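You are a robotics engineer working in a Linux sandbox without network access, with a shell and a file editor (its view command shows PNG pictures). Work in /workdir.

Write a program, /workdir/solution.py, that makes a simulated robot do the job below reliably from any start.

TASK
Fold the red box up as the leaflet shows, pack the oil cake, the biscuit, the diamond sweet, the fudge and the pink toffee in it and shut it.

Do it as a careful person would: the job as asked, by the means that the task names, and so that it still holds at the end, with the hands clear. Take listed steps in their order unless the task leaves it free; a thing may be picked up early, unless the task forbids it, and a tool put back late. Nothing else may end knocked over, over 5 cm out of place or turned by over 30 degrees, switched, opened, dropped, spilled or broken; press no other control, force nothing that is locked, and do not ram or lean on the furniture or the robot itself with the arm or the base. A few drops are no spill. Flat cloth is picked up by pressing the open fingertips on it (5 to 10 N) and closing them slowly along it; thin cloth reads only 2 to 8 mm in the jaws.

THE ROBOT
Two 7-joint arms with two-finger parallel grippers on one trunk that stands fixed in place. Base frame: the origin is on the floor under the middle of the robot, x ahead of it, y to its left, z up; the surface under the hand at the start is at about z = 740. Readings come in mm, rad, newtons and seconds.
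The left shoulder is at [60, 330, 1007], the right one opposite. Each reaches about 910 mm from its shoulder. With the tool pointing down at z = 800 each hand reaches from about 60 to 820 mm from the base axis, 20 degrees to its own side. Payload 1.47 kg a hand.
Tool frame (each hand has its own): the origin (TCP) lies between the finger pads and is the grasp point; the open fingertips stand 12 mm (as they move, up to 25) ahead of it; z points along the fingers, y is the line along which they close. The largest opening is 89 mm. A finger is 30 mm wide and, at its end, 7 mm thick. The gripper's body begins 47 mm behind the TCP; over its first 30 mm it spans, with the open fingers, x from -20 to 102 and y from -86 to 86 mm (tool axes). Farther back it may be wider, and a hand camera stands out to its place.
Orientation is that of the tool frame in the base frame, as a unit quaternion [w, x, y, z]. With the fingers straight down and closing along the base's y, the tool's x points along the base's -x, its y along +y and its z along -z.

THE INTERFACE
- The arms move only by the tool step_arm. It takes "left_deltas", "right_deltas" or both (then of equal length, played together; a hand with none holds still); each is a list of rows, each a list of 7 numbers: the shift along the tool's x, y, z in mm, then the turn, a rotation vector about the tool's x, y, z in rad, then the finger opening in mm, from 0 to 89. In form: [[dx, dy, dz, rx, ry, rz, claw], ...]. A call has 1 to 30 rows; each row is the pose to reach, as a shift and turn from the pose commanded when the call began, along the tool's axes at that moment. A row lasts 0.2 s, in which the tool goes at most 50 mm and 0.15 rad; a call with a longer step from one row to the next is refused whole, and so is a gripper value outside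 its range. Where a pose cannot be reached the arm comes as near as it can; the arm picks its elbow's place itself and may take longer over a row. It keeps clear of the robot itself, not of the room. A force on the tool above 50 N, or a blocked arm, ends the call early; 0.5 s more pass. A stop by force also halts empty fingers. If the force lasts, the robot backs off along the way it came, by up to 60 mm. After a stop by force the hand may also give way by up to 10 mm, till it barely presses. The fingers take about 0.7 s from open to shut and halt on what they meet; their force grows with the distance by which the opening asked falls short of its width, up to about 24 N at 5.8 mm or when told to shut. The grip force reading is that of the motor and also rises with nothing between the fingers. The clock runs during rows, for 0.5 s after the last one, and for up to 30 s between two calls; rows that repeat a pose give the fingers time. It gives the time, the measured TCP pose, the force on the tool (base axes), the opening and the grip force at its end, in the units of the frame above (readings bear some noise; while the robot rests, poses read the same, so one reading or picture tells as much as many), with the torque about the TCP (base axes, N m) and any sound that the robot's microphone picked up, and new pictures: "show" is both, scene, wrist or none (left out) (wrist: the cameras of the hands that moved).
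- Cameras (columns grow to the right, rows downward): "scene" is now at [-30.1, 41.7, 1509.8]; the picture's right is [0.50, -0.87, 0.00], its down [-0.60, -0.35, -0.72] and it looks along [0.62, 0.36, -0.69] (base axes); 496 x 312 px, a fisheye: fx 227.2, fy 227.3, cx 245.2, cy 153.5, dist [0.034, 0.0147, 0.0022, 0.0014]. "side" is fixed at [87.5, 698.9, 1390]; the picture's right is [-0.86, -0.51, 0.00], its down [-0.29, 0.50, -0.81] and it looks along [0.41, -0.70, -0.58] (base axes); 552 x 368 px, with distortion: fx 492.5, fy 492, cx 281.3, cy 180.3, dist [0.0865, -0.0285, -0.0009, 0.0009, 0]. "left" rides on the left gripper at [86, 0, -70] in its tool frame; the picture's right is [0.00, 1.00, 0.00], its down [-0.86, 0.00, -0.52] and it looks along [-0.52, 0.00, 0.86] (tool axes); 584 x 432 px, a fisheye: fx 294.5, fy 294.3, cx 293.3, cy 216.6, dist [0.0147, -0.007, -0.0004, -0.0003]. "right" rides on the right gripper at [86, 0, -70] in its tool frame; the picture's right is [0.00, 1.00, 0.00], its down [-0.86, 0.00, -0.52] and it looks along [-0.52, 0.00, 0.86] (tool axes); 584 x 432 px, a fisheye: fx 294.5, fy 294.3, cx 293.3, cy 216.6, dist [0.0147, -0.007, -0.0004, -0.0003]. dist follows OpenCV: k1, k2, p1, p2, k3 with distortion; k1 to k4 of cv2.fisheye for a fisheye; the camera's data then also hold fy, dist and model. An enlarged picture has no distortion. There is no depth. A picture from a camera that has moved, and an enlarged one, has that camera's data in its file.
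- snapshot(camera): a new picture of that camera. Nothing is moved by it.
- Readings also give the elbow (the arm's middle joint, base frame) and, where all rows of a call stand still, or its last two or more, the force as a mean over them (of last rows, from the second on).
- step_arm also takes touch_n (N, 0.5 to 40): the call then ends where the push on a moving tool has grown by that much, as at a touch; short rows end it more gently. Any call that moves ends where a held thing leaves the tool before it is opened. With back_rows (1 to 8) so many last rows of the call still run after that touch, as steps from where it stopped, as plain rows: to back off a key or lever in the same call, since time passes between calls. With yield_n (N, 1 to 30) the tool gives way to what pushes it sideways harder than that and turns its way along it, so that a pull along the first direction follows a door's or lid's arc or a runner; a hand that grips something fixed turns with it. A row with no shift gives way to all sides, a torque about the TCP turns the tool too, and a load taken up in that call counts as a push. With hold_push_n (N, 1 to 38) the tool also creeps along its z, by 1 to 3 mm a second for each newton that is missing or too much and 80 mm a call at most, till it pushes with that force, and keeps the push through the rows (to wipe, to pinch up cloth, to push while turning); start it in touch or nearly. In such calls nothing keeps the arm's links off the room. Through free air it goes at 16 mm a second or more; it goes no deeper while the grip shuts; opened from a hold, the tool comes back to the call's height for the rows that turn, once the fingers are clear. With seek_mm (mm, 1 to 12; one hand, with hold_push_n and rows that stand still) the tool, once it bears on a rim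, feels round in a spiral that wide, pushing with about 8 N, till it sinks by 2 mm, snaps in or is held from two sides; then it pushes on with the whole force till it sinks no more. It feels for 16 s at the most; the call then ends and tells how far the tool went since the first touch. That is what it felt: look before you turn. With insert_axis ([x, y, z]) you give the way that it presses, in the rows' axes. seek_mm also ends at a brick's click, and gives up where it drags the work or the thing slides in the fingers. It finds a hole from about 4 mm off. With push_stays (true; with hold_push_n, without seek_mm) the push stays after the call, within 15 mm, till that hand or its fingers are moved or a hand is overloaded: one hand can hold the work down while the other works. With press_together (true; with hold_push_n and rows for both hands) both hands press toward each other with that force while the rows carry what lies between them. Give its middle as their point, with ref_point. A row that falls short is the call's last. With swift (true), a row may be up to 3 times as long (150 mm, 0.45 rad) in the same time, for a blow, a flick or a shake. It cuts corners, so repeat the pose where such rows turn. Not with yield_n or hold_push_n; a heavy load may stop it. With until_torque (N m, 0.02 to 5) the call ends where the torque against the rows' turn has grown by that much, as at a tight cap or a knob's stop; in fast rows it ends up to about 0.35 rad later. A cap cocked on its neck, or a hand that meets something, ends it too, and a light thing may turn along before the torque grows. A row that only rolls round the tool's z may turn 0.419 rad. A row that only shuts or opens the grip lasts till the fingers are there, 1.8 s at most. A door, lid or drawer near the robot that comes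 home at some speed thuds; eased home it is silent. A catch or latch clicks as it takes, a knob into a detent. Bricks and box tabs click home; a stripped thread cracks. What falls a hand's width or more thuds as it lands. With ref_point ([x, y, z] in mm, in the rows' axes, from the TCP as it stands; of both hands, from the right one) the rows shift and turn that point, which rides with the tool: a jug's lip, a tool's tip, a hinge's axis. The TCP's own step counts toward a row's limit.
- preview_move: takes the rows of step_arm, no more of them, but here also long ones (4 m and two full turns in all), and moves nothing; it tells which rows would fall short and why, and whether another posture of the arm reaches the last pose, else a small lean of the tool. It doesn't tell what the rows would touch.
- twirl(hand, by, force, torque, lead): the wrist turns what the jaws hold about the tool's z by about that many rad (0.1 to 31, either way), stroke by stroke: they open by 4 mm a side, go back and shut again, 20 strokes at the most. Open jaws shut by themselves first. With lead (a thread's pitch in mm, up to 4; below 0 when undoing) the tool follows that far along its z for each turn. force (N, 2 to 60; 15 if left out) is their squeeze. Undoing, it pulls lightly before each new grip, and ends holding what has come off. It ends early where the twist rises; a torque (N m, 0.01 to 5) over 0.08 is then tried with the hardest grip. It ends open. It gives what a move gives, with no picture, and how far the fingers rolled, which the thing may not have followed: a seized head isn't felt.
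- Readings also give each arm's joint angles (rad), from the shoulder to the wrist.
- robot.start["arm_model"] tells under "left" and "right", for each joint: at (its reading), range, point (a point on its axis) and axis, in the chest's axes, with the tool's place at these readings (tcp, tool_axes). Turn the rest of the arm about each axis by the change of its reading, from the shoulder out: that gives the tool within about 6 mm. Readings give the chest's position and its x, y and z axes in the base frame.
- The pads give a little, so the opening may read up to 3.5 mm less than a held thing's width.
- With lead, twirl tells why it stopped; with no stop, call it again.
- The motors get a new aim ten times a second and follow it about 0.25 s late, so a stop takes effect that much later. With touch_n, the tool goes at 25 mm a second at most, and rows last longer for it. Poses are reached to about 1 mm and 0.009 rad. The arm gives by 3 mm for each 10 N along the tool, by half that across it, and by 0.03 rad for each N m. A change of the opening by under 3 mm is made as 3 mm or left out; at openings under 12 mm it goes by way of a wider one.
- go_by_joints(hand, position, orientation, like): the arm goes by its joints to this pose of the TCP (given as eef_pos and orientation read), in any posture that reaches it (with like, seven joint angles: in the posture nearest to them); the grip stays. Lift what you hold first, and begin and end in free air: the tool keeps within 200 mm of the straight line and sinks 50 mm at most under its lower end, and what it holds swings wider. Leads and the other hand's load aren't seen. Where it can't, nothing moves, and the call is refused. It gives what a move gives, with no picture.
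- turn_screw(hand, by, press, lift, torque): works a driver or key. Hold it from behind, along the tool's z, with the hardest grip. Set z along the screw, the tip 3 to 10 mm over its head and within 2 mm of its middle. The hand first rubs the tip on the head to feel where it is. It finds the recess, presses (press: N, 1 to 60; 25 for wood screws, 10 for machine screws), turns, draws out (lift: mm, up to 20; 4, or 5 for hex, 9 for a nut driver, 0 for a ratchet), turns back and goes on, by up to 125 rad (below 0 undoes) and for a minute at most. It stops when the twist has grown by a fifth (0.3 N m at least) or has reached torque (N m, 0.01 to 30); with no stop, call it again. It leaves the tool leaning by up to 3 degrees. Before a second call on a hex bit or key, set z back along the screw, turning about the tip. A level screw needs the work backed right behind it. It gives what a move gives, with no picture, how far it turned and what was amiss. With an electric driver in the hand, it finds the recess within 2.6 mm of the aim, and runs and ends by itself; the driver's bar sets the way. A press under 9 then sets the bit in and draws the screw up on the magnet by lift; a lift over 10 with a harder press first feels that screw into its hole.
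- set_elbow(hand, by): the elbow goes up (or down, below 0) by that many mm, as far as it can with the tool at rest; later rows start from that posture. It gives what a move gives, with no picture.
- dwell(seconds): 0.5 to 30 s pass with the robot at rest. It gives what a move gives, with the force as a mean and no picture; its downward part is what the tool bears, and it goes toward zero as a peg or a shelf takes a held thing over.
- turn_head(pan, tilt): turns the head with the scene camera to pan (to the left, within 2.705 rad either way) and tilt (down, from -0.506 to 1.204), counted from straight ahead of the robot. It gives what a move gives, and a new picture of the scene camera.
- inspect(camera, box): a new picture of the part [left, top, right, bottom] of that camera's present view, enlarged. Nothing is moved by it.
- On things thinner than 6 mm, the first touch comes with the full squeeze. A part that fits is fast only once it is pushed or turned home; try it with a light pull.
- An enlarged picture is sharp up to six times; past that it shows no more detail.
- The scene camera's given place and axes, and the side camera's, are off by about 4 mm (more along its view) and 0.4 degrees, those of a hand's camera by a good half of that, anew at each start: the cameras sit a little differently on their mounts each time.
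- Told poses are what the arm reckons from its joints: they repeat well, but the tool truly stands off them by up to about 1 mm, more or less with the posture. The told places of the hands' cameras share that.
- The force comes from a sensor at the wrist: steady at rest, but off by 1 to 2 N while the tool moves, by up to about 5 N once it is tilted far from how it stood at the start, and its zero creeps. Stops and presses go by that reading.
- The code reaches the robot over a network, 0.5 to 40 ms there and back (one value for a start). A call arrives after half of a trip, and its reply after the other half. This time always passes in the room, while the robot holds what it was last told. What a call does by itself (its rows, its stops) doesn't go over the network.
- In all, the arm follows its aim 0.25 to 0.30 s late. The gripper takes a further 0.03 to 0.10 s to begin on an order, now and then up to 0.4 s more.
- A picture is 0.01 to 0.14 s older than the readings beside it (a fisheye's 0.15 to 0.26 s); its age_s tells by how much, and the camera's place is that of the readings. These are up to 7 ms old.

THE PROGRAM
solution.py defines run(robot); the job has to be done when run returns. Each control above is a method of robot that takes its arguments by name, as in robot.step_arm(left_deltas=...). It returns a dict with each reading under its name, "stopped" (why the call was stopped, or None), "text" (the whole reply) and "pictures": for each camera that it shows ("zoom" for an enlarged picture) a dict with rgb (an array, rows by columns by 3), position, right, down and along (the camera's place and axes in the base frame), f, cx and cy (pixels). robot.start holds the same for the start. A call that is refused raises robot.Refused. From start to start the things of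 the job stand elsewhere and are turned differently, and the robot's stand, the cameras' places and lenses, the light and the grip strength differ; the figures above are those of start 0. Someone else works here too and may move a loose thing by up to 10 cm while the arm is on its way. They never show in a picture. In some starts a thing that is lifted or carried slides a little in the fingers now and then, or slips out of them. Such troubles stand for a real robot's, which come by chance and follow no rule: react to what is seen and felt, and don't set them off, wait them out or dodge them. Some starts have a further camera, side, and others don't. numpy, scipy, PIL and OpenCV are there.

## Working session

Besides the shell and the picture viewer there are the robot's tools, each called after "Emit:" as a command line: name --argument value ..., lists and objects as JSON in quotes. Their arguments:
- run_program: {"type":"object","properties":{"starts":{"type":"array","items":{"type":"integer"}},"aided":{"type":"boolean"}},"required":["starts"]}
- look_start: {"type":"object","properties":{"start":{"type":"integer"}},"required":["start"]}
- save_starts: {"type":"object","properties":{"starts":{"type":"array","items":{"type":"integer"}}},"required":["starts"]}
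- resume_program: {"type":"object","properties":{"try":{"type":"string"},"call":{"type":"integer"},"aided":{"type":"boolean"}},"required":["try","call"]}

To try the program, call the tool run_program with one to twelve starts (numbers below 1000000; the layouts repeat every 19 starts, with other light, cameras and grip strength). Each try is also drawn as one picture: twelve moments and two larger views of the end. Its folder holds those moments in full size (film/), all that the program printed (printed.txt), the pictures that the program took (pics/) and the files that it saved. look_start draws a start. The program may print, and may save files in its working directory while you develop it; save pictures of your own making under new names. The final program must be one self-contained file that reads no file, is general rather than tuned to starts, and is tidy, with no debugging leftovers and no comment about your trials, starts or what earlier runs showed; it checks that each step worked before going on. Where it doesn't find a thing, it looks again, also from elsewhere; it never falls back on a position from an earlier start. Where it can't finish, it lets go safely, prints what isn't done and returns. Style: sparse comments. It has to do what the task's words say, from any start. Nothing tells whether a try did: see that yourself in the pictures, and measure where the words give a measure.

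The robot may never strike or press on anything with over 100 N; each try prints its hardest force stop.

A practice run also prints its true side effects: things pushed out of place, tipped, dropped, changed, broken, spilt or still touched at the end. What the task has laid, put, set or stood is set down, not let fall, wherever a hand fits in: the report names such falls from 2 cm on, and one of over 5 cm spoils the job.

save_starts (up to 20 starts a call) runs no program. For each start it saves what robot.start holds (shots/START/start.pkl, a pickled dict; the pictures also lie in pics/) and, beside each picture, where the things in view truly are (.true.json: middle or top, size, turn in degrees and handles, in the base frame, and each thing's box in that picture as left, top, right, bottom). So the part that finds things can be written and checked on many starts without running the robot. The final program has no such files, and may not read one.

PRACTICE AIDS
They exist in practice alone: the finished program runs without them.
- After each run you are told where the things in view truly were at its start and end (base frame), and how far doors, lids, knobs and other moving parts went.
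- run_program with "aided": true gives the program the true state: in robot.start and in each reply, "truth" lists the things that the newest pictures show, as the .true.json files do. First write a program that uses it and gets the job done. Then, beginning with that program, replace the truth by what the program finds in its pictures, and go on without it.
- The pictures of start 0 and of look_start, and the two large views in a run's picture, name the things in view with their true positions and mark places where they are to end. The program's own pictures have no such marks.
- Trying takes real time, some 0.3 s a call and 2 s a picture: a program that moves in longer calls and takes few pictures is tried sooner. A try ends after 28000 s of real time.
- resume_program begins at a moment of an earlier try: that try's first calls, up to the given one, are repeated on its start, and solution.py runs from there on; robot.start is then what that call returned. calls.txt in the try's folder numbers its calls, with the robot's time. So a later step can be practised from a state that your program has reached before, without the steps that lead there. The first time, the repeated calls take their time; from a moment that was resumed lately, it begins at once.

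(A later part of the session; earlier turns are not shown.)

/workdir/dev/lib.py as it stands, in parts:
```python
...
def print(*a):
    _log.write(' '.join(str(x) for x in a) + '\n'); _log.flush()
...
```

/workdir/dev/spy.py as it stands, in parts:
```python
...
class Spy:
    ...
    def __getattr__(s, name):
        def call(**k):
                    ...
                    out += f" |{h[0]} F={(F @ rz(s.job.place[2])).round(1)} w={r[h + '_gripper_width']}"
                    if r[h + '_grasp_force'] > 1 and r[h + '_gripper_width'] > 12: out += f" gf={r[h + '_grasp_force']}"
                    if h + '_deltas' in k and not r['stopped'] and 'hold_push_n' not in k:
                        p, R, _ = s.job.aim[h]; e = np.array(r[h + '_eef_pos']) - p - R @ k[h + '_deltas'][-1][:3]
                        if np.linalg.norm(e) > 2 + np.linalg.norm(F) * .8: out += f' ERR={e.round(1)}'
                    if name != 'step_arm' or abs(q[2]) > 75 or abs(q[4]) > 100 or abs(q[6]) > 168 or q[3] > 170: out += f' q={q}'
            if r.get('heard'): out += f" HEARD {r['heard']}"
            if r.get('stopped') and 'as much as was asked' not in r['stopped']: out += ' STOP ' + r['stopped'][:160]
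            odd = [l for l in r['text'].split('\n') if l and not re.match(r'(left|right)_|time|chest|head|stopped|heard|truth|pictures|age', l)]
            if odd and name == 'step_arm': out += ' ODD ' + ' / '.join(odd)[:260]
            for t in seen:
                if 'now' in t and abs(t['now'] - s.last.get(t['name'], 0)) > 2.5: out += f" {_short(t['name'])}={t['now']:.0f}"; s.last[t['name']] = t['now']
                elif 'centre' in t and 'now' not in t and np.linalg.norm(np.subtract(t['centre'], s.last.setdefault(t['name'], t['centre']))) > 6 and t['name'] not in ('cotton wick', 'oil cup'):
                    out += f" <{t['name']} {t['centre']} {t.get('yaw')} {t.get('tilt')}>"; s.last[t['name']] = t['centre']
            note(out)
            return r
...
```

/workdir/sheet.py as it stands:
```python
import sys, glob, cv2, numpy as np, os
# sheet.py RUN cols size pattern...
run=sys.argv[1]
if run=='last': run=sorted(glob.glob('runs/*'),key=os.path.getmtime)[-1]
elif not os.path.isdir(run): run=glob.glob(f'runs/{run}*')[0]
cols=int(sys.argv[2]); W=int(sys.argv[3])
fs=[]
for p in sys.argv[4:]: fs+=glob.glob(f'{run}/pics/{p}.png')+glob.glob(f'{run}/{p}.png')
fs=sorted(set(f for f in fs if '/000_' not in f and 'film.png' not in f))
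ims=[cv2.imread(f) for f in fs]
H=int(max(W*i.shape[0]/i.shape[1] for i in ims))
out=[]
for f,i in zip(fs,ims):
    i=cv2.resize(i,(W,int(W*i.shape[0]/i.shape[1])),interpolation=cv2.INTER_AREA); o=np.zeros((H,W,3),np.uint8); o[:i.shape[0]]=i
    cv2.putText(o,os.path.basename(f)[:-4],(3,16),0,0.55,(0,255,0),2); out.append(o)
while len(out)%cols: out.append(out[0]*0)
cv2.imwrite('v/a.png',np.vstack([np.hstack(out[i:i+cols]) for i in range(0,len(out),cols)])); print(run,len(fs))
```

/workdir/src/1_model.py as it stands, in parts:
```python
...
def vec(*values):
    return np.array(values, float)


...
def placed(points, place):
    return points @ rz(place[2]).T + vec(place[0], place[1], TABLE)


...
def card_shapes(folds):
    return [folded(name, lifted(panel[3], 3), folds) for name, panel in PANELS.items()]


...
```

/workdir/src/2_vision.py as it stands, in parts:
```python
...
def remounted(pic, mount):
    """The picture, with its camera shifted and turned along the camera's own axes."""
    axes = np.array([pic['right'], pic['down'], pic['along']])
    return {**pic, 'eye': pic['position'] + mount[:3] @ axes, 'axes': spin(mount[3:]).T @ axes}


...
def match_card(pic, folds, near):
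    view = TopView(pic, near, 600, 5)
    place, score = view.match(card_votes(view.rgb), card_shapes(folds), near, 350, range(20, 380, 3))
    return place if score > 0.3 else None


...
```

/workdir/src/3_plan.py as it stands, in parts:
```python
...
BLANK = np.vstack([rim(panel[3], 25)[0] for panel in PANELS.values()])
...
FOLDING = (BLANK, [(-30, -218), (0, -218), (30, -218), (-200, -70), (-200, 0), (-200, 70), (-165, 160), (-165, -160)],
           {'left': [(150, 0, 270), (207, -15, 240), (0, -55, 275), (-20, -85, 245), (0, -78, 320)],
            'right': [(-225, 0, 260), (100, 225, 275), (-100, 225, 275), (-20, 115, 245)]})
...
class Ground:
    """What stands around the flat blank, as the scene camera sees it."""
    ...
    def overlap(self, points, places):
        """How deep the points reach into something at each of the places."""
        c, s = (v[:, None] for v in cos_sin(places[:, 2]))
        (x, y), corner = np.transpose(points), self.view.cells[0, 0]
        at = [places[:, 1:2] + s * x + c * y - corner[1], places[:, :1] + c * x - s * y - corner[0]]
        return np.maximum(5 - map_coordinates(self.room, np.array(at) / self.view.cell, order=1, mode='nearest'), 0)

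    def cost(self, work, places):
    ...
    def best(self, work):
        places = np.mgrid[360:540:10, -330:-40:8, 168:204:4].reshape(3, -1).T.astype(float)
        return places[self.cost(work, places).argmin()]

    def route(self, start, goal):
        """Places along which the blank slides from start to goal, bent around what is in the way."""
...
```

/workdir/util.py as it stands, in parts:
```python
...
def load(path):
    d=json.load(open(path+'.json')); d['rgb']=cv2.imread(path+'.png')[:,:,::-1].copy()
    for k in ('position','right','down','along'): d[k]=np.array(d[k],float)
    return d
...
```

```bash
cd /workdir; cat runs/043_start17/log.txt | cut -c1-260; echo; grep -E "==|ERR|STOP|ODD|HEARD|q=|real" runs/043_start14/log.txt | cut -c1-220
```

```text
[1] 2.1 swing<stand_aside go_by_joints |l F=[-0.1 -0.3  0.1] w=88.9 q=[ -30  -39   -2  137   -1   82 -121]
[2] 3.1 swing<stand_aside  |l F=[-0.1 -0.   0.1] w=88.9 ODD left joints allow a turn about the tool's z of: [2.443, -6.283]
[3] 5.6 swing<stand_aside go_by_joints |r F=[0.  0.  0.2] w=88.9 q=[ -38  -37   -2  136   -1   81 -129]
[4] 6.6 swing<stand_aside  |r F=[ 0.  -0.1 -0.1] w=88.9 ODD right joints allow a turn about the tool's z of: [6.283, -2.269]
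[5] 7.8 find_card<fold_tray turn_head
[6]  picture<find_card snapshot
[7] 11.0 calibrate<g  |r F=[-0.6  0.2 -0.2] w=88.9 ODD right joints allow a turn about the tool's z of: [5.585, -1.571]
[8]  picture<calibrate snapshot
[9] 13.0 calibrate<g  |r F=[ 0.2  0.3 -0.2] w=88.9 ODD right joints allow a turn about the tool's z of: [4.538, -2.094]
[10]  picture<calibrate snapshot
[11] 16.8 calibrate<g  |r F=[-0.3 -0.2 -0.1] w=88.9 ODD right joints allow a turn about the tool's z of: [2.793, -3.84]
[12]  picture<calibrate snapshot
[13] 20.6 calibrate<g  |r F=[-0.1 -0.4 -0.2] w=88.9 ODD right joints allow a turn about the tool's z of: [2.094, -4.887]
[14]  picture<calibrate snapshot
   == calibrate ('right',) -> True [ 378.9 -148.9  277.3] err=[-1.4 -1.9  0.3]  [0.82]
[15] 25.0 park<look  |l F=[ 0.8  0.3 -0.1] w=88.9 ERR=[-2.3  0.5 -1.8] q=[-41 -43  95 105  45  76 -47] |r F=[-0.1  0.1 -0.1] w=88.9 ODD left joints allow a turn about the tool's z of: [0.175, 0.0] / right joints allow a turn about the tool's z of: [2.618, -2.9
[16]  picture<look snapshot
   == look  -> None [ 379.  -148.6  277.2] err=[-1.6 -1.8  0.2]  [0.76]
[17] 28.3 arrange<g  |r F=[-0.  -0.3 -0.1] w=64.0 ODD right joints allow a turn about the tool's z of: [2.618, -1.396]
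[18] 31.3 arrange<g  |r F=[ 0.4 -1.7  6.8] w=64.4 gf=1.4 ODD right joints allow a turn about the tool's z of: [2.618, -1.396]
[19] 36.2 arrange<g  |r F=[ 3.5 -1.   9.8] w=65.5 gf=3.0 ODD right joints allow a turn about the tool's z of: [1.92, -2.094] <red box [468.0, -194.0, 741.0] -147.0 0> <oil cake [424.0, 55.0, 762.0] -64.0 0> <biscuit [429.0, 137.0, 756.0] -63.0 0> <diamond swee
[20] 37.2 arrange<g  |r F=[0.3 0.  0. ] w=64.0 STOP stopped in row 1 (right hand): the held thing left the tool; the commanded pose is now the measured one ODD right joints allow a turn about the tool's z of: [1.92, -5.585]
[21] 38.0 arrange<g  |r F=[ 0.1  0.  -0.1] w=64.0 ODD right joints allow a turn about the tool's z of: [1.92, -5.585]
[22] 40.7 park<look  |l F=[-0.6 -0.1  0. ] w=88.9 ERR=[-1.7 -0.4 -2. ] q=[-80 -42 104  98  42  75 -75] |r F=[0.4 0.5 0.1] w=88.9 ODD left joints allow a turn about the tool's z of: [1.92, -4.538] / right joints allow a turn about the tool's z of: [2.443, -4.36
[23]  picture<look snapshot
[24] 43.6 swing<stand_aside go_by_joints |l F=[-0.3 -0.1 -0.1] w=88.9 q=[ -30  -39   -2  137   -1   82 -121]
[25] 44.6 swing<stand_aside  |l F=[0.  0.  0.1] w=88.9 ODD left joints allow a turn about the tool's z of: [2.443, -6.283]
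[26] 49.2 swing<stand_aside go_by_joints |r F=[-0.1  0.1 -0.2] w=88.9 q=[ -38  -37   -2  136   -1   81 -130]
[27] 50.1 swing<stand_aside  |r F=[ 0.1  0.  -0.3] w=88.9 ODD right joints allow a turn about the tool's z of: [6.283, -2.269]
[28] 51.2 find_card<look turn_head
[29]  picture<find_card snapshot
[30] 56.3 park<look  |l F=[-0.2  0.7 -0.2] w=88.9 |r F=[-0.4  0.1 -0.2] w=88.9 ODD left joints allow a turn about the tool's z of: [2.967, -3.665] / right joints allow a turn about the tool's z of: [1.92, -4.712]
[31]  picture<look snapshot
   == look  -> None [ 467.1 -192.6  212.4] err=[-0.  -1.7 -0.6]  [1.0]
   == arrange () -> False [ 467.1 -192.6  212.4]   
[32] 59.3 arrange<g  |r F=[ 0.1 -0.3  0.7] w=64.0 ODD right joints allow a turn about the tool's z of: [2.269, -5.061]
[33] 62.2 arrange<g  |r F=[-1.2 -1.3  6.9] w=64.4 gf=1.7 ODD right joints allow a turn about the tool's z of: [2.269, -5.061]
[34] 65.0 arrange<g  |r F=[2.6 0.  8.6] w=65.1 gf=3.0 ODD right joints allow a turn about the tool's z of: [1.92, -5.585] <red box [465.0, -211.0, 741.0] -178.0 0>
[35] 65.9 arrange<g  |r F=[ 0.1 -0.4  0.1] w=64.0 STOP stopped in row 1 (right hand): the held thing left the tool; the commanded pose is now the measured one ODD right joints allow a turn about the tool's z of: [1.92, -5.585]
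[36] 66.7 arrange<g  |r F=[ 0.1 -0.2  0. ] w=64.0 ODD right joints allow a turn about the tool's z of: [1.92, -5.585]
[37] 69.4 park<look  |l F=[-0.3  0.  -0.2] w=88.9 |r F=[ 0.3  0.5 -0.3] w=88.9 ODD left joints allow a turn about the tool's z of: [2.793, -3.84] / right joints allow a turn about the tool's z of: [2.443, -4.363]
[38]  picture<look snapshot
   == look  -> None [ 464.5 -210.1  181.8] err=[ 0.5 -1.  -0.2]  [1.0]
   == arrange () -> False [ 464.5 -210.1  181.8]   
[39] 72.4 arrange<g  |r F=[ 0.5 -0.4  0.1] w=64.0 ODD right joints allow a turn about the tool's z of: [1.92, -5.585]
[40] 75.3 arrange<g  |r F=[-0.1 -2.4  5.8] w=64.4 ODD right joints allow a turn about the tool's z of: [1.92, -5.585]
[41] 78.1 arrange<g  |r F=[ 2.5 -0.3  6.3] w=64.8 gf=1.9 ODD right joints allow a turn about the tool's z of: [1.92, -5.585]
[42] 78.9 arrange<g  |r F=[ 0.3 -0.3 -0.2] w=64.0 ODD right joints allow a turn about the tool's z of: [1.92, -5.585]
[43] 81.6 park<look  |l F=[-0.1  0.  -0.2] w=88.9 |r F=[ 0.1  0.5 -0.1] w=88.9 ODD left joints allow a turn about the tool's z of: [2.793, -3.84] / right joints allow a turn about the tool's z of: [2.443, -4.363]
[44]  picture<look snapshot
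   == look  -> None [ 467.  -207.8  180.2] err=[ 1.  -1.2  0.2]  [1.0]
   == arrange () -> False [ 467.  -207.8  180.2]   
Traceback (most recent call last):
  File "solution.py", line 918, in run
    try: _run(Spy(robot))
         ~~~~^^^^^^^^^^^^
  File "solution.py", line 853, in run
    Job(robot).fold_tray()
    ~~~~~~~~~~~~~~~~~~~~^^
  File "solution.py", line 841, in fold_tray
    self.attempt('slide the blank into reach', self.arrange)
    ~~~~~~~~~~~~^^^^^^^^^^^^^^^^^^^^^^^^^^^^^^^^^^^^^^^^^^^^
  File "solution.py", line 623, in attempt
    raise Unfinished(f'could not {what}')
<run_path>.Unfinished: could not slide the blank into reach

real 151

[1] 3.0 swing<stand_aside go_by_joints |l F=[-0.1  0.2  0.1] w=88.7 q=[ -30  -39   -2  137   -1   82 -121]
[2] 4.0 swing<stand_aside  |l F=[-0.   0.3  0.1] w=88.7 ODD left joints allow a turn about the tool's z of: [2.443, -6.283]
[3] 6.5 swing<stand_aside go_by_joints |r F=[ 0.  -0.2 -0.1] w=88.7 q=[ -38  -37   -2  136   -1   81 -129]
[4] 8.2 swing<stand_aside  |r F=[ 0.2  0.  -0.2] w=88.7 ODD right joints allow a turn about the tool's z of: [6.283, -2.269]
[7] 12.4 calibrate<g  |r F=[-0.1 -0.6  0.1] w=88.7 ODD right joints allow a turn about the tool's z of: [5.76, -1.396]
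[9] 14.2 calibrate<g  |r F=[-0.4 -0.   0.2] w=88.7 ODD right joints allow a turn about the tool's z of: [4.712, -1.396]
[11] 18.1 calibrate<g  |r F=[-0.  -0.2  0.1] w=88.7 ODD right joints allow a turn about the tool's z of: [2.967, -2.967]
[13] 21.9 calibrate<g  |r F=[ 0. -0.  0.] w=88.7 ODD right joints allow a turn about the tool's z of: [2.269, -4.712]
   == calibrate ('right',) -> True [ 521.  -128.7  170.1] err=[0.9 0.9 0.1]  [0.99]
[15] 25.8 park<look  |l F=[-0.4 -0.1  0.3] w=88.7 |r F=[-0.1 -0.1  0.2] w=88.7 ODD left joints allow a turn about the tool's z of: [2.618, -4.014] / right joints allow a turn about the tool's z of: [1.396, -4.712]
   == look  -> None [ 520.9 -128.8  169.9] err=[ 0.9  1.  -0.1]  [1.0]
[17] 28.8 arrange<g  |r F=[-0.1  0.1  0.3] w=63.9 ODD right joints allow a turn about the tool's z of: [1.745, -5.934]
[18] 31.7 arrange<g  |r F=[-0.6 -1.1  2.9] w=63.9 ODD right joints allow a turn about the tool's z of: [1.745, -5.934]
[19] 34.5 arrange<g  |r F=[-1.7 -0.3  3.9] w=64.3 ODD right joints allow a turn about the tool's z of: [1.745, -5.76] <red box [457.0, -129.0, 742.0] -179.0 0>
[20] 35.3 arrange<g  |r F=[ 0.2 -0.1  0. ] w=63.9 ODD right joints allow a turn about the tool's z of: [1.745, -5.76]
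[21] 38.1 park<look  |l F=[ 0.2 -0.1  0. ] w=88.7 |r F=[0.2 0.5 0.4] w=88.7 ODD left joints allow a turn about the tool's z of: [2.793, -3.84] / right joints allow a turn about the tool's z of: [2.269, -4.538]
   == look  -> None [ 454.4 -130.4  181. ] err=[ 0.6  1.3 -0. ]  [1.0]
   == arrange () -> False [ 454.4 -130.4  181. ]   
   == arrange () -> True [ 454.4 -130.4  181. ]   
[23] 40.3 calibrate<g  |l F=[ 0.4 -0.1  0.2] w=88.7 ODD left joints allow a turn about the tool's z of: [2.618, -4.014]
[25] 42.1 calibrate<g  |l F=[-0.6 -0.1  0.3] w=88.7 ERR=[ 1.9  0.1 -1.8] ODD left joints allow a turn about the tool's z of: [2.094, -4.363]
[27] 45.9 calibrate<g  |l F=[-0.  -0.1 -0.1] w=88.7 ODD left joints allow a turn about the tool's z of: [4.014, -2.443]
[29] 49.7 calibrate<g  |l F=[-0.2 -0.2 -0.1] w=88.7 ODD left joints allow a turn about the tool's z of: [5.236, -0.698]
   == calibrate ('left',) -> True [ 455.3 -129.1  180.8] err=[-0.3  0.1 -0.2]  [0.99]
[31] 51.6 park<look  |l F=[-0.5  0.2 -0.4] w=88.7 |r F=[ 0.2 -0.1  0.1] w=88.7 ODD left joints allow a turn about the tool's z of: [6.109, -0.524] / right joints allow a turn about the tool's z of: [2.269, -4.538]
   == look  -> None [ 454.5 -130.3  180.9] err=[ 0.5  1.2 -0.1]  [1.0]
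[33] 56.1 swing<turn_left go_by_joints |l F=[-0.  -0.2 -0.1] w=88.7 q=[ 34   5   3 116  -1  59 -52]
[34] 57.1 swing<turn_left  |l F=[-0.2 -0.2 -0.1] w=88.7 ODD left joints allow a turn about the tool's z of: [2.094, -4.014]
[35] 59.7 fold_side<g  |l F=[-0.1 -0.3 -0.1] w=39.4 |r F=[-0.  -0.1  0.2] w=0.0 ODD left joints allow a turn about the tool's z of: [3.316, -4.189] / right joints allow a turn about the tool's z of: [1.745, -5.585]
[36] 61.1 touch<holding  |r F=[-0.2  0.1  0.6] w=0.0 ODD right joints allow a turn about the tool's z of: [1.745, -5.585]
[37] 62.6 holding<fold_side  |r F=[1.8 1.6 8.8] w=0.0 ODD right joints allow a turn about the tool's z of: [1.745, -5.585]
[38] 64.2 holding<fold_side  |r F=[ 3.3  2.4 17.6] w=0.0 ODD right joints allow a turn about the tool's z of: [1.745, -5.585]
[39] 65.8 holding<fold_side  |r F=[ 1.4  1.9 24.7] w=0.0 ODD right joints allow a turn about the tool's z of: [1.92, -5.585]
[40] 67.4 holding<fold_side  |r F=[ 1.1  1.2 30.1] w=0.0 ODD right joints allow a turn about the tool's z of: [1.92, -5.585]
[41] 68.8 touch<bite  |l F=[-0.1 -0.2 -0.2] w=39.4 ODD left joints allow a turn about the tool's z of: [3.316, -4.189]
[42] 70.6 bite<g  |l F=[ 2.3 -0.2  3.9] w=40.1 gf=1.8 ODD left joints allow a turn about the tool's z of: [3.142, -4.189]
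[43] 71.7 bite<g  |l F=[ 7.9 -1.7  5.4] w=41.1 gf=4.3 ODD left joints allow a turn about the tool's z of: [3.142, -4.189]
[44] 72.9 bite<g  |l F=[10.8 -1.3  4.6] w=41.5 gf=5.8 ODD left joints allow a turn about the tool's z of: [3.142, -4.189]
[45] 74.1 bite<g  |l F=[12.4 -2.3  5.5] w=42.2 gf=6.9 ODD left joints allow a turn about the tool's z of: [3.142, -4.189]
   == bite ('left', 0, 131.5, 12.5) -> (np.float64(117.76476029352072), np.float64(-0.8719908845452902)) [ 454.5 -130.3  180.9]   
[46] 76.5 arc<lift_side  |l F=[11.3  0.2 -0.2] w=41.5 gf=5.9 ODD left joints allow a turn about the tool's z of: [3.142, -4.189] RS=23
[47] 78.5 arc<lift_side  |l F=[11.6 -3.1  7.4] w=42.2 gf=6.0 ODD left joints allow a turn about the tool's z of: [3.142, -4.189] RS=50
[48] 80.5 lift_side<fold_side  |l F=[-0.3 -0.2 -0.2] w=39.4 ODD left joints allow a turn about the tool's z of: [3.316, -4.189] RS=21
[49] 86.5 fold_side<g  |l F=[ 8.9 -6.4 13.6] w=0.0 ODD left joints allow a turn about the tool's z of: [3.491, -4.014] RS=148 RFE=-32 RBE=-32
[50] 92.2 fold_side<g  |l F=[ 6.6 -4.6 10.1] w=0.0 ODD left joints allow a turn about the tool's z of: [3.491, -4.014] RS=151 RFE=-44 RBE=-44
[51] 98.2 fold_side<g  |l F=[-0.1 -0.5 -0.3] w=0.0 ODD left joints allow a turn about the tool's z of: [2.967, -0.349] RS=90 RBE=-23 RFE=-23
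[52] 99.0 fold_side<g  |l F=[ 0.3 -0.  -0.5] w=40.1 ODD left joints allow a turn about the tool's z of: [2.793, -0.175]
[53] 100.5 holding<fold_side  |r F=[0.  0.  0.1] w=0.0 ERR=[-0.7 -3.6  6.2] ODD right joints allow a turn about the tool's z of: [1.745, -5.585]
[54] 102.9 park<look  |l F=[-0.  -0.3 -0.2] w=88.7 ERR=[-0.6  2.3 -2.3] |r F=[0.5 0.5 0.3] w=88.4 ODD left joints allow a turn about the tool's z of: [2.094, -4.014] / right joints allow a turn about the tool's z of: [2.
   == look  -> None [ 453.9 -130.9  181. ] err=[2.1 0.9 0. ] {'side(1,)': 90, 'ear(1,1)': -22, 'ear(1,-1)': 402} [0.97]
   == fold_side (1,) -> True [ 453.9 -130.9  181. ]   
[56] 107.3 swing<turn_left go_by_joints |l F=[-0.  -0.2 -0.4] w=88.7 q=[ 40   5  -3 116   0  59 127]
[57] 109.1 swing<turn_left  |l F=[-0.  -0.1 -0.4] w=88.7 ODD left joints allow a turn about the tool's z of: [5.236, -0.873]
[58] 111.7 fold_side<g  |l F=[-0.  -0.1 -0.4] w=0.0 |r F=[ 0.1 -0.   0.3] w=39.4 q=[-120  -47  131   99   42   60   83] ODD left joints allow a turn about the tool's z of: [6.109, -1.396] / right joints allow a turn abou
[59] 113.1 touch<holding  |l F=[-0.  -0.1  0.2] w=0.0 ODD left joints allow a turn about the tool's z of: [6.109, -1.396]
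[60] 114.7 holding<fold_side  |l F=[ 1.3 -3.2  8.4] w=0.0 ODD left joints allow a turn about the tool's z of: [6.109, -1.396]
[61] 116.3 holding<fold_side  |l F=[ 2.2 -4.6 15.7] w=0.0 ODD left joints allow a turn about the tool's z of: [6.109, -1.396]
[62] 117.9 holding<fold_side  |l F=[ 2.7 -4.  23.2] w=0.0 ODD left joints allow a turn about the tool's z of: [6.109, -1.396]
[63] 119.5 holding<fold_side  |l F=[ 0.9 -2.7 28.4] w=0.0 ODD left joints allow a turn about the tool's z of: [6.109, -1.571]
[64] 120.8 touch<bite  |r F=[ 0.2 -0.   0.3] w=39.4 q=[-120  -48  131   99   43   60   83] ODD right joints allow a turn about the tool's z of: [1.745, -4.887]
[65] 122.6 bite<g  |r F=[-10.8  -0.8   0.1] w=41.5 gf=4.8 q=[-118  -47  131  102   43   58   83] ODD right joints allow a turn about the tool's z of: [1.745, -4.887]
[66] 123.8 bite<g  |r F=[-11.9  -1.   -0.1] w=42.2 gf=6.0 q=[-118  -47  131  102   43   58   83] ODD right joints allow a turn about the tool's z of: [1.745, -4.887]
   == bite ('right', 180, 131.5, 12.5) -> (np.float64(125.84022202692697), np.float64(-0.8689900071020475)) [ 453.9 -130.9  181. ]   
[67] 126.2 arc<lift_side  |r F=[-9.7 -0.2  1.2] w=41.5 gf=5.1 q=[-115  -43  128  104   41   59   84] ODD right joints allow a turn about the tool's z of: [1.745, -4.887] LS=32
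[68] 128.2 arc<lift_side  |r F=[-7.4 -0.2  2.6] w=41.1 gf=4.2 q=[-112  -41  126  106   40   60   84] ODD right joints allow a turn about the tool's z of: [1.745, -4.887] LS=49
[69] 129.5 lift_side<fold_side  |r F=[-0.1  0.2  0. ] w=39.4 q=[-119  -45  129   98   40   63   85] ODD right joints allow a turn about the tool's z of: [1.745, -4.887] LS=20
[70] 135.5 fold_side<g  |r F=[-2.9  0.6 14.9] w=0.0 q=[-134  -57  136   77   38   98   85] ODD right joints allow a turn about the tool's z of: [1.745, -4.712] LS=146 LBE=-28 LFE=-28
[71] 141.3 fold_side<g  |r F=[-2.1  0.6 13.5] w=0.0 q=[-134  -57  136   77   38   98   85] ODD right joints allow a turn about the tool's z of: [1.745, -4.712]
[72] 147.9 fold_side<g  |r F=[0.2 0.1 0.1] w=0.0 q=[-122  -44  128   89   36   76   87] ODD right joints allow a turn about the tool's z of: [1.745, -4.887] LS=88 LFE=-13 LBE=-13
[73] 148.8 fold_side<g  |r F=[0.  0.1 0.1] w=40.1 q=[-117  -41  125   95   36   70   87] ODD right joints allow a turn about the tool's z of: [1.745, -4.887]
[74] 150.4 holding<fold_side  |l F=[ 0.1 -0.6 -0.7] w=0.0 ODD left joints allow a turn about the tool's z of: [6.109, -1.396]
[75] 153.0 park<look  |l F=[ 0.2 -0.9 -0.2] w=88.7 |r F=[0.6 0.2 0.4] w=88.7 ODD left joints allow a turn about the tool's z of: [5.236, -0.873] / right joints allow a turn about the tool's z of: [2.269, -4.538]
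   == look  -> None [ 454.6 -132.5  181. ] err=[1.4 0.5 0. ] {'side(-1,)': 86, 'ear(-1,1)': -13, 'ear(-1,-1)': 45} [0.92]
   == fold_side (-1,) -> True [ 454.6 -132.5  181. ]   
[77] 155.7 fold_ear<g  |l F=[-0.1 -0.2 -0.4] w=59.8 |r F=[-0.1  0.1  0.2] w=23.5 ODD left joints allow a turn about the tool's z of: [6.109, -1.571] / right joints allow a turn about the tool's z of: [1.745, -5.236]
[78] 157.1 touch<holding  |l F=[-0.  -0.4  0.1] w=59.8 ODD left joints allow a turn about the tool's z of: [6.109, -1.571]
[79] 158.7 holding<fold_ear  |l F=[ 1.6 -3.6  9.1] w=60.9 gf=2.1 ODD left joints allow a turn about the tool's z of: [6.109, -1.571]
[80] 162.5 fold_ear<g  |r F=[0.4 0.7 0.5] w=26.5 ODD right joints allow a turn about the tool's z of: [1.745, -5.411] LBE=149
[81] 166.2 fold_ear<g  |r F=[ 0.2 -0.   0.2] w=56.1 ODD right joints allow a turn about the tool's z of: [1.571, -5.411] LBE=82
[82] 167.3 holding<fold_ear  |l F=[-0.2 -0.5 -0.6] w=59.8 STOP stopped in row 4 (left hand): the held thing left the tool; the commanded pose is now the measured one ODD left joints allow a turn about the tool's z of: [6
[83] 168.3 holding<fold_ear  |l F=[ 0.1 -0.4 -0.5] w=59.8 ODD left joints allow a turn about the tool's z of: [6.109, -1.396]
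[84] 170.5 park<look  |l F=[-0.1 -1.   0.2] w=88.7 |r F=[0.8 0.4 0.5] w=88.7 q=[-118   23  122  133  -22   61  107] ODD left joints allow a turn about the tool's z of: [5.236, -0.873] / right joints allow a turn about th
   == look  -> None [ 454.7 -133.4  181.2] err=[1.4 1.4 0.2] {'side(1,)': 89, 'side(-1,)': 85, 'ear(-1,1)': 82} [0.94]
   == fold_ear (-1, 1) -> True [ 454.7 -133.4  181.2]   
[86] 172.4 fold_ear<g  |l F=[-0.1  0.2 -0.4] w=59.8 |r F=[0.  0.2 0.4] w=23.5 q=[-130   43  118  167  -26   41  106] ODD left joints allow a turn about the tool's z of: [5.934, -1.571] / right joints allow a turn about t
[87] 173.7 touch<holding  |l F=[-0.  -0.4  0.2] w=59.8 ODD left joints allow a turn about the tool's z of: [5.934, -1.571]
[88] 175.3 holding<fold_ear  |l F=[ 1.2 -3.5  8.7] w=60.9 gf=2.6 ODD left joints allow a turn about the tool's z of: [5.934, -1.571]
[89] 179.4 fold_ear<g  |r F=[-0.3  0.9  0.5] w=25.5 q=[-81  31  84 156 -30  22 119] ODD right joints allow a turn about the tool's z of: [1.92, -5.585] RBE=152 RS=86
[90] 183.1 fold_ear<g  |r F=[0.  0.1 0.1] w=55.8 q=[-111   41  109  155  -28   43  113] ODD right joints allow a turn about the tool's z of: [1.571, -5.585] RBE=83
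[91] 184.3 holding<fold_ear  |l F=[-0.3 -0.7 -0.6] w=59.8 STOP stopped in row 4 (left hand): the held thing left the tool; the commanded pose is now the measured one ODD left joints allow a turn about the tool's z of: [5
[92] 185.3 holding<fold_ear  |l F=[ 0.1 -0.7 -0.5] w=59.8 ODD left joints allow a turn about the tool's z of: [5.934, -1.396]
[93] 187.5 park<look  |l F=[-0.1 -1.1 -0.1] w=88.7 |r F=[0.1 0.4 0.5] w=88.4 q=[-110   30  116  133  -30   65  113] ODD left joints allow a turn about the tool's z of: [5.236, -0.698] / right joints allow a turn about th
   == look  -> None [ 455.4 -134.3  181.2] err=[1.6 0.3 0.2] {'side(1,)': 85, 'ear(1,1)': 82, 'side(-1,)': 86} [0.94]
   == fold_ear (1, 1) -> True [ 455.4 -134.3  181.2]   
[95] 191.9 swing<turn_left go_by_joints |l F=[-0.1 -0.3 -0.3] w=88.7 q=[ 34   5   3 115  -1  60 -51]
[96] 192.8 swing<turn_left  |l F=[-0.1 -0.4 -0.2] w=88.7 ODD left joints allow a turn about the tool's z of: [2.094, -4.014]
[97] 194.8 fold_ear<g  |l F=[-0.1 -0.3 -0.2] w=23.5 |r F=[-0.1  0.   0.5] w=59.5 ODD left joints allow a turn about the tool's z of: [2.443, -4.712] / right joints allow a turn about the tool's z of: [1.92, -5.585]
[98] 196.1 touch<holding  |r F=[-0.1  0.   1. ] w=59.5 ODD right joints allow a turn about the tool's z of: [1.92, -5.585]
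[99] 197.6 holding<fold_ear  |r F=[1.5 2.6 9.9] w=60.5 gf=2.2 ODD right joints allow a turn about the tool's z of: [1.92, -5.585]
[100] 201.4 fold_ear<g  |l F=[-0.7 -1.9 -0.2] w=26.5 ODD left joints allow a turn about the tool's z of: [2.618, -4.712] LFE=149 LS=92
[101] 205.2 fold_ear<g  |l F=[-0.1 -0.7 -0.3] w=56.4 ODD left joints allow a turn about the tool's z of: [2.618, -4.712] LFE=81 LS=86
[102] 206.8 holding<fold_ear  |r F=[0.1 0.1 0.1] w=59.5 ERR=[-0.3 -2.5  4.7] ODD right joints allow a turn about the tool's z of: [1.745, -5.585]
[103] 209.1 park<look  |l F=[ 0.  -0.8 -0.2] w=88.7 |r F=[0.4 0.5 0.3] w=88.4 q=[-111   28  116  132  -28   64  110] ODD left joints allow a turn about the tool's z of: [2.094, -4.014] / right joints allow a turn about t
   == look  -> None [ 454.9 -134.6  180.9] err=[ 1.1  0.5 -0.1] {'side(1,)': 85, 'side(-1,)': 86, 'ear(-1,-1)': 82} [0.96]
   == fold_ear (-1, -1) -> True [ 454.9 -134.6  180.9]   
[105] 211.2 fold_ear<g  |l F=[-0.1 -0.8 -0.3] w=23.5 |r F=[-0.3  0.   0.3] w=59.5 ODD left joints allow a turn about the tool's z of: [1.745, -4.363] / right joints allow a turn about the tool's z of: [1.745, -5.585]
[106] 212.4 touch<holding  |r F=[0.3 0.2 0.9] w=59.5 ODD right joints allow a turn about the tool's z of: [1.92, -5.585]
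[107] 214.0 holding<fold_ear  |r F=[1.8 2.9 9.8] w=60.9 gf=3.0 ODD right joints allow a turn about the tool's z of: [1.92, -5.585]
[108] 217.8 fold_ear<g  |l F=[-0.6 -1.2 -0.2] w=25.8 ODD left joints allow a turn about the tool's z of: [3.142, -4.712] RFE=152
[109] 221.5 fold_ear<g  |l F=[-0.2 -0.6 -0.5] w=56.1 ODD left joints allow a turn about the tool's z of: [1.745, -4.189] RFE=83
[110] 223.1 holding<fold_ear  |r F=[0.1 0.2 0.1] w=59.5 ERR=[-1.  -2.9  4.3] ODD right joints allow a turn about the tool's z of: [1.745, -5.585]
[111] 225.5 park<look  |l F=[-0.2 -1.1 -0.2] w=88.7 |r F=[0.5 0.5 0.5] w=88.4 q=[-113   27  118  133  -27   63  110] ODD left joints allow a turn about the tool's z of: [2.094, -4.014] / right joints allow a turn about t
   == look  -> None [ 455.7 -133.9  180.8] err=[ 1.4  0.9 -0.2] {'side(1,)': 84, 'ear(1,-1)': 82, 'side(-1,)': 86} [0.98]
   == fold_ear (1, -1) -> True [ 455.7 -133.9  180.8]   
[113] 228.2 swing<turn_left go_by_joints |l F=[-0.3 -0.6 -0.5] w=88.7 q=[ 41   6  -4 115   1  59  37]
[114] 229.2 swing<turn_left  |l F=[-0.3 -0.4 -0.3] w=88.7 ODD left joints allow a turn about the tool's z of: [3.665, -2.443]
[115] 231.6 roll_front<g  |l F=[-0.3 -0.5 -0.4] w=40.1 |r F=[0.2 0.2 0.3] w=50.3 ODD left joints allow a turn about the tool's z of: [4.363, -3.142] / right joints allow a turn about the tool's z of: [1.92, -5.585]
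[116] 232.8 touch<holding  |r F=[0.1 0.4 1. ] w=50.3 ODD right joints allow a turn about the tool's z of: [1.92, -5.585]
[117] 235.0 holding<roll_front  |r F=[2.  1.5 8.6] w=50.3 gf=2.4 ODD right joints allow a turn about the tool's z of: [1.92, -5.585]
[118] 236.6 holding<roll_front  |r F=[ 2.2  2.5 17.3] w=50.7 gf=3.7 ODD right joints allow a turn about the tool's z of: [1.92, -5.585]
[119] 238.1 holding<roll_front  |r F=[ 2.   1.9 25.6] w=52.0 gf=6.9 ODD right joints allow a turn about the tool's z of: [1.92, -5.585]
[120] 239.7 holding<roll_front  |r F=[ 1.8  0.4 30.3] w=52.7 gf=8.4 ODD right joints allow a turn about the tool's z of: [1.92, -5.585]
[121] 241.1 touch<bite  |l F=[-0.1 -0.6 -0.4] w=40.1 ODD left joints allow a turn about the tool's z of: [4.363, -3.142]
[122] 242.9 bite<g  |l F=[ 0.  -6.6  4.7] w=41.1 gf=3.6 ODD left joints allow a turn about the tool's z of: [4.363, -3.142]
[123] 244.1 bite<g  |l F=[-0.4 -9.7  4.3] w=42.2 gf=5.2 ODD left joints allow a turn about the tool's z of: [4.363, -3.142]
   == bite ('left', -90, 186, 10) -> (np.float64(178.64566322115093), np.float64(-0.7897126713704443)) [ 455.7 -133.9  180.8]   
[124] 247.8 roll_front<g  |l F=[  1.3 -13.7   1. ] w=42.5 gf=5.7 ODD left joints allow a turn about the tool's z of: [6.109, -4.014] IW=5 WT=6
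[125] 251.4 roll_front<g  |l F=[-1.3 -3.9  0.1] w=40.5 gf=1.3 ODD left joints allow a turn about the tool's z of: [2.443, -3.665] IW=12 WT=15 FW=50
[126] 253.2 roll_front<g  |l F=[ 0.1 -0.8 -0.7] w=40.1 q=[ -29   59   80  107  127  -50 -113] ODD left joints allow a turn about the tool's z of: [1.222, -5.585] IW=5 WT=6 FW=21
[127] 259.9 roll_front<g  |l F=[ 1.7 -1.9  8.9] w=9.2 q=[  23   75   63   57  118  -77 -107] ODD left joints allow a turn about the tool's z of: [1.222, -5.236] IW=107 FW=90 WT=73 RFE=90 LFE=90 RS=90
[128] 262.6 roll_front<g  |l F=[-0.3 -0.5 -0.4] w=39.4 q=[  26   71   66   48  120  -87 -111] ODD left joints allow a turn about the tool's z of: [1.222, -5.236] WT=78 IW=102 LS=90
[129] 263.8 lock_tabs<g  |l F=[ 0.2 -0.9 -0.6] w=0.0 q=[  22   71   65   56  119  -82 -108] ODD left joints allow a turn about the tool's z of: [1.222, -5.236]
[130] 265.3 touch<lock_tabs  |l F=[-0.4 -0.8  0.1] w=0.0 q=[  22   71   65   56  119  -81 -107] HEARD click, click ODD left joints allow a turn about the tool's z of: [1.222, -5.236] WT=81 IW=98
[131] 269.1 lock_tabs<g  |l F=[ 1.9 -2.8 24.2] w=0.0 q=[  22   72   65   56  119  -81 -107] ODD left joints allow a turn about the tool's z of: [1.222, -5.236] WT=88 IW=92
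[132] 270.1 lock_tabs<g  |l F=[-0.3 -0.7 -0.5] w=0.0 q=[  23   70   66   54  120  -84 -108] ODD left joints allow a turn about the tool's z of: [1.222, -5.236]
   == lock_tabs () -> True [ 455.7 -133.9  180.8]   
[133] 271.3 holding<roll_front  |r F=[0.  0.1 0.1] w=49.6 STOP stopped in row 4 (right hand): the held thing left the tool; the commanded pose is now the measured one ODD right joints allow a turn about the tool's z of: 
[134] 272.2 holding<roll_front  |r F=[-0.1  0.1  0.1] w=49.6 ODD right joints allow a turn about the tool's z of: [1.745, -5.585]
[135] 274.6 park<look  |l F=[-0.3 -1.  -0.2] w=88.7 q=[   2   54   74   76  128  -86 -109] |r F=[0.3 0.6 0.4] w=88.4 q=[-114   25  119  133  -25   63  109] ODD left joints allow a turn about the tool's z of: [1.222, -5.4
   == look  -> None [ 455.  -135.8  180.6] err=[ 2.   0.8 -0.4]  [0.98]
   == roll_front () -> True [ 455.  -135.8  180.6]   
real 504
```

```bash
cd /workdir; sed -i "s/(left|right)_|time/(left|right)_|(left|right) joints allow|time/" dev/spy.py; cat > /tmp/p2.py <<'E'
import pickle,os,time,sys,json; os.chdir('/workdir')
exec(open('src/1_model.py').read()+open('src/2_vision.py').read()+open('src/3_plan.py').read())
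np.set_printoptions(suppress=True,precision=1,linewidth=200)
d=pickle.load(open('runs/043_start17/data.pkl','rb'))
c=remounted(d[0]['pic'],np.zeros(6)); p=match_card(c,{},vec(480,-150)); G=Ground(c,p); g=G.best(FOLDING); p=vec(379,-148.6,277.2); R=G.route(p,g); print(G.edge,R,G.overlap(BLANK,R).max(1))
print(G.cost(FOLDING,np.array([g,(467,-208,180)])))
v=G.view; im=v.rgb.copy(); im[G.room<0]=im[G.room<0]*.7+(0,0,70)
im=cv2.resize(np.uint8(im),None,fx=4,fy=4)
px=lambda P:np.int32((P[...,:2]-v.cells[0,0])/1.25+2)
for q in R[::2]:
    for sh in card_shapes({}): cv2.polylines(im,[px(placed(sh,q))],True,(255,255,0))
im=np.ascontiguousarray(np.transpose(im,(1,0,2))[::-1,::-1]); cv2.imwrite('v/b.png',im[:,:,::-1])
E
python3 /tmp/p2.py; ls runs/043_start17/film; python3 sheet.py 043_start17 3 500 'film/0[2-7]*'
```

```text
(np.float64(0.0), np.float64(245.0)) [[ 379.  -148.6  277.2]
 [ 389.1 -155.9  266.5]
 [ 399.2 -163.1  255.8]
 [ 409.3 -170.4  245.1]
 [ 419.4 -177.7  234.3]
 [ 429.6 -184.9  223.6]
 [ 439.7 -192.2  212.9]
 [ 449.8 -198.1  201.9]
 [ 459.9 -204.1  191. ]
 [ 470.  -210.   180. ]] [0.  0.  0.  0.  0.  0.  0.2 0.  0.  0. ]
[ 12. 155.]
00_0s.png
01_8s.png
02_8s.png
03_21s.png
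04_28s.png
05_44s.png
06_49s.png
07_51s.png
08_56s.png
09_69s.png
10_75s.png
11_82s.png
runs/043_start17 6
```

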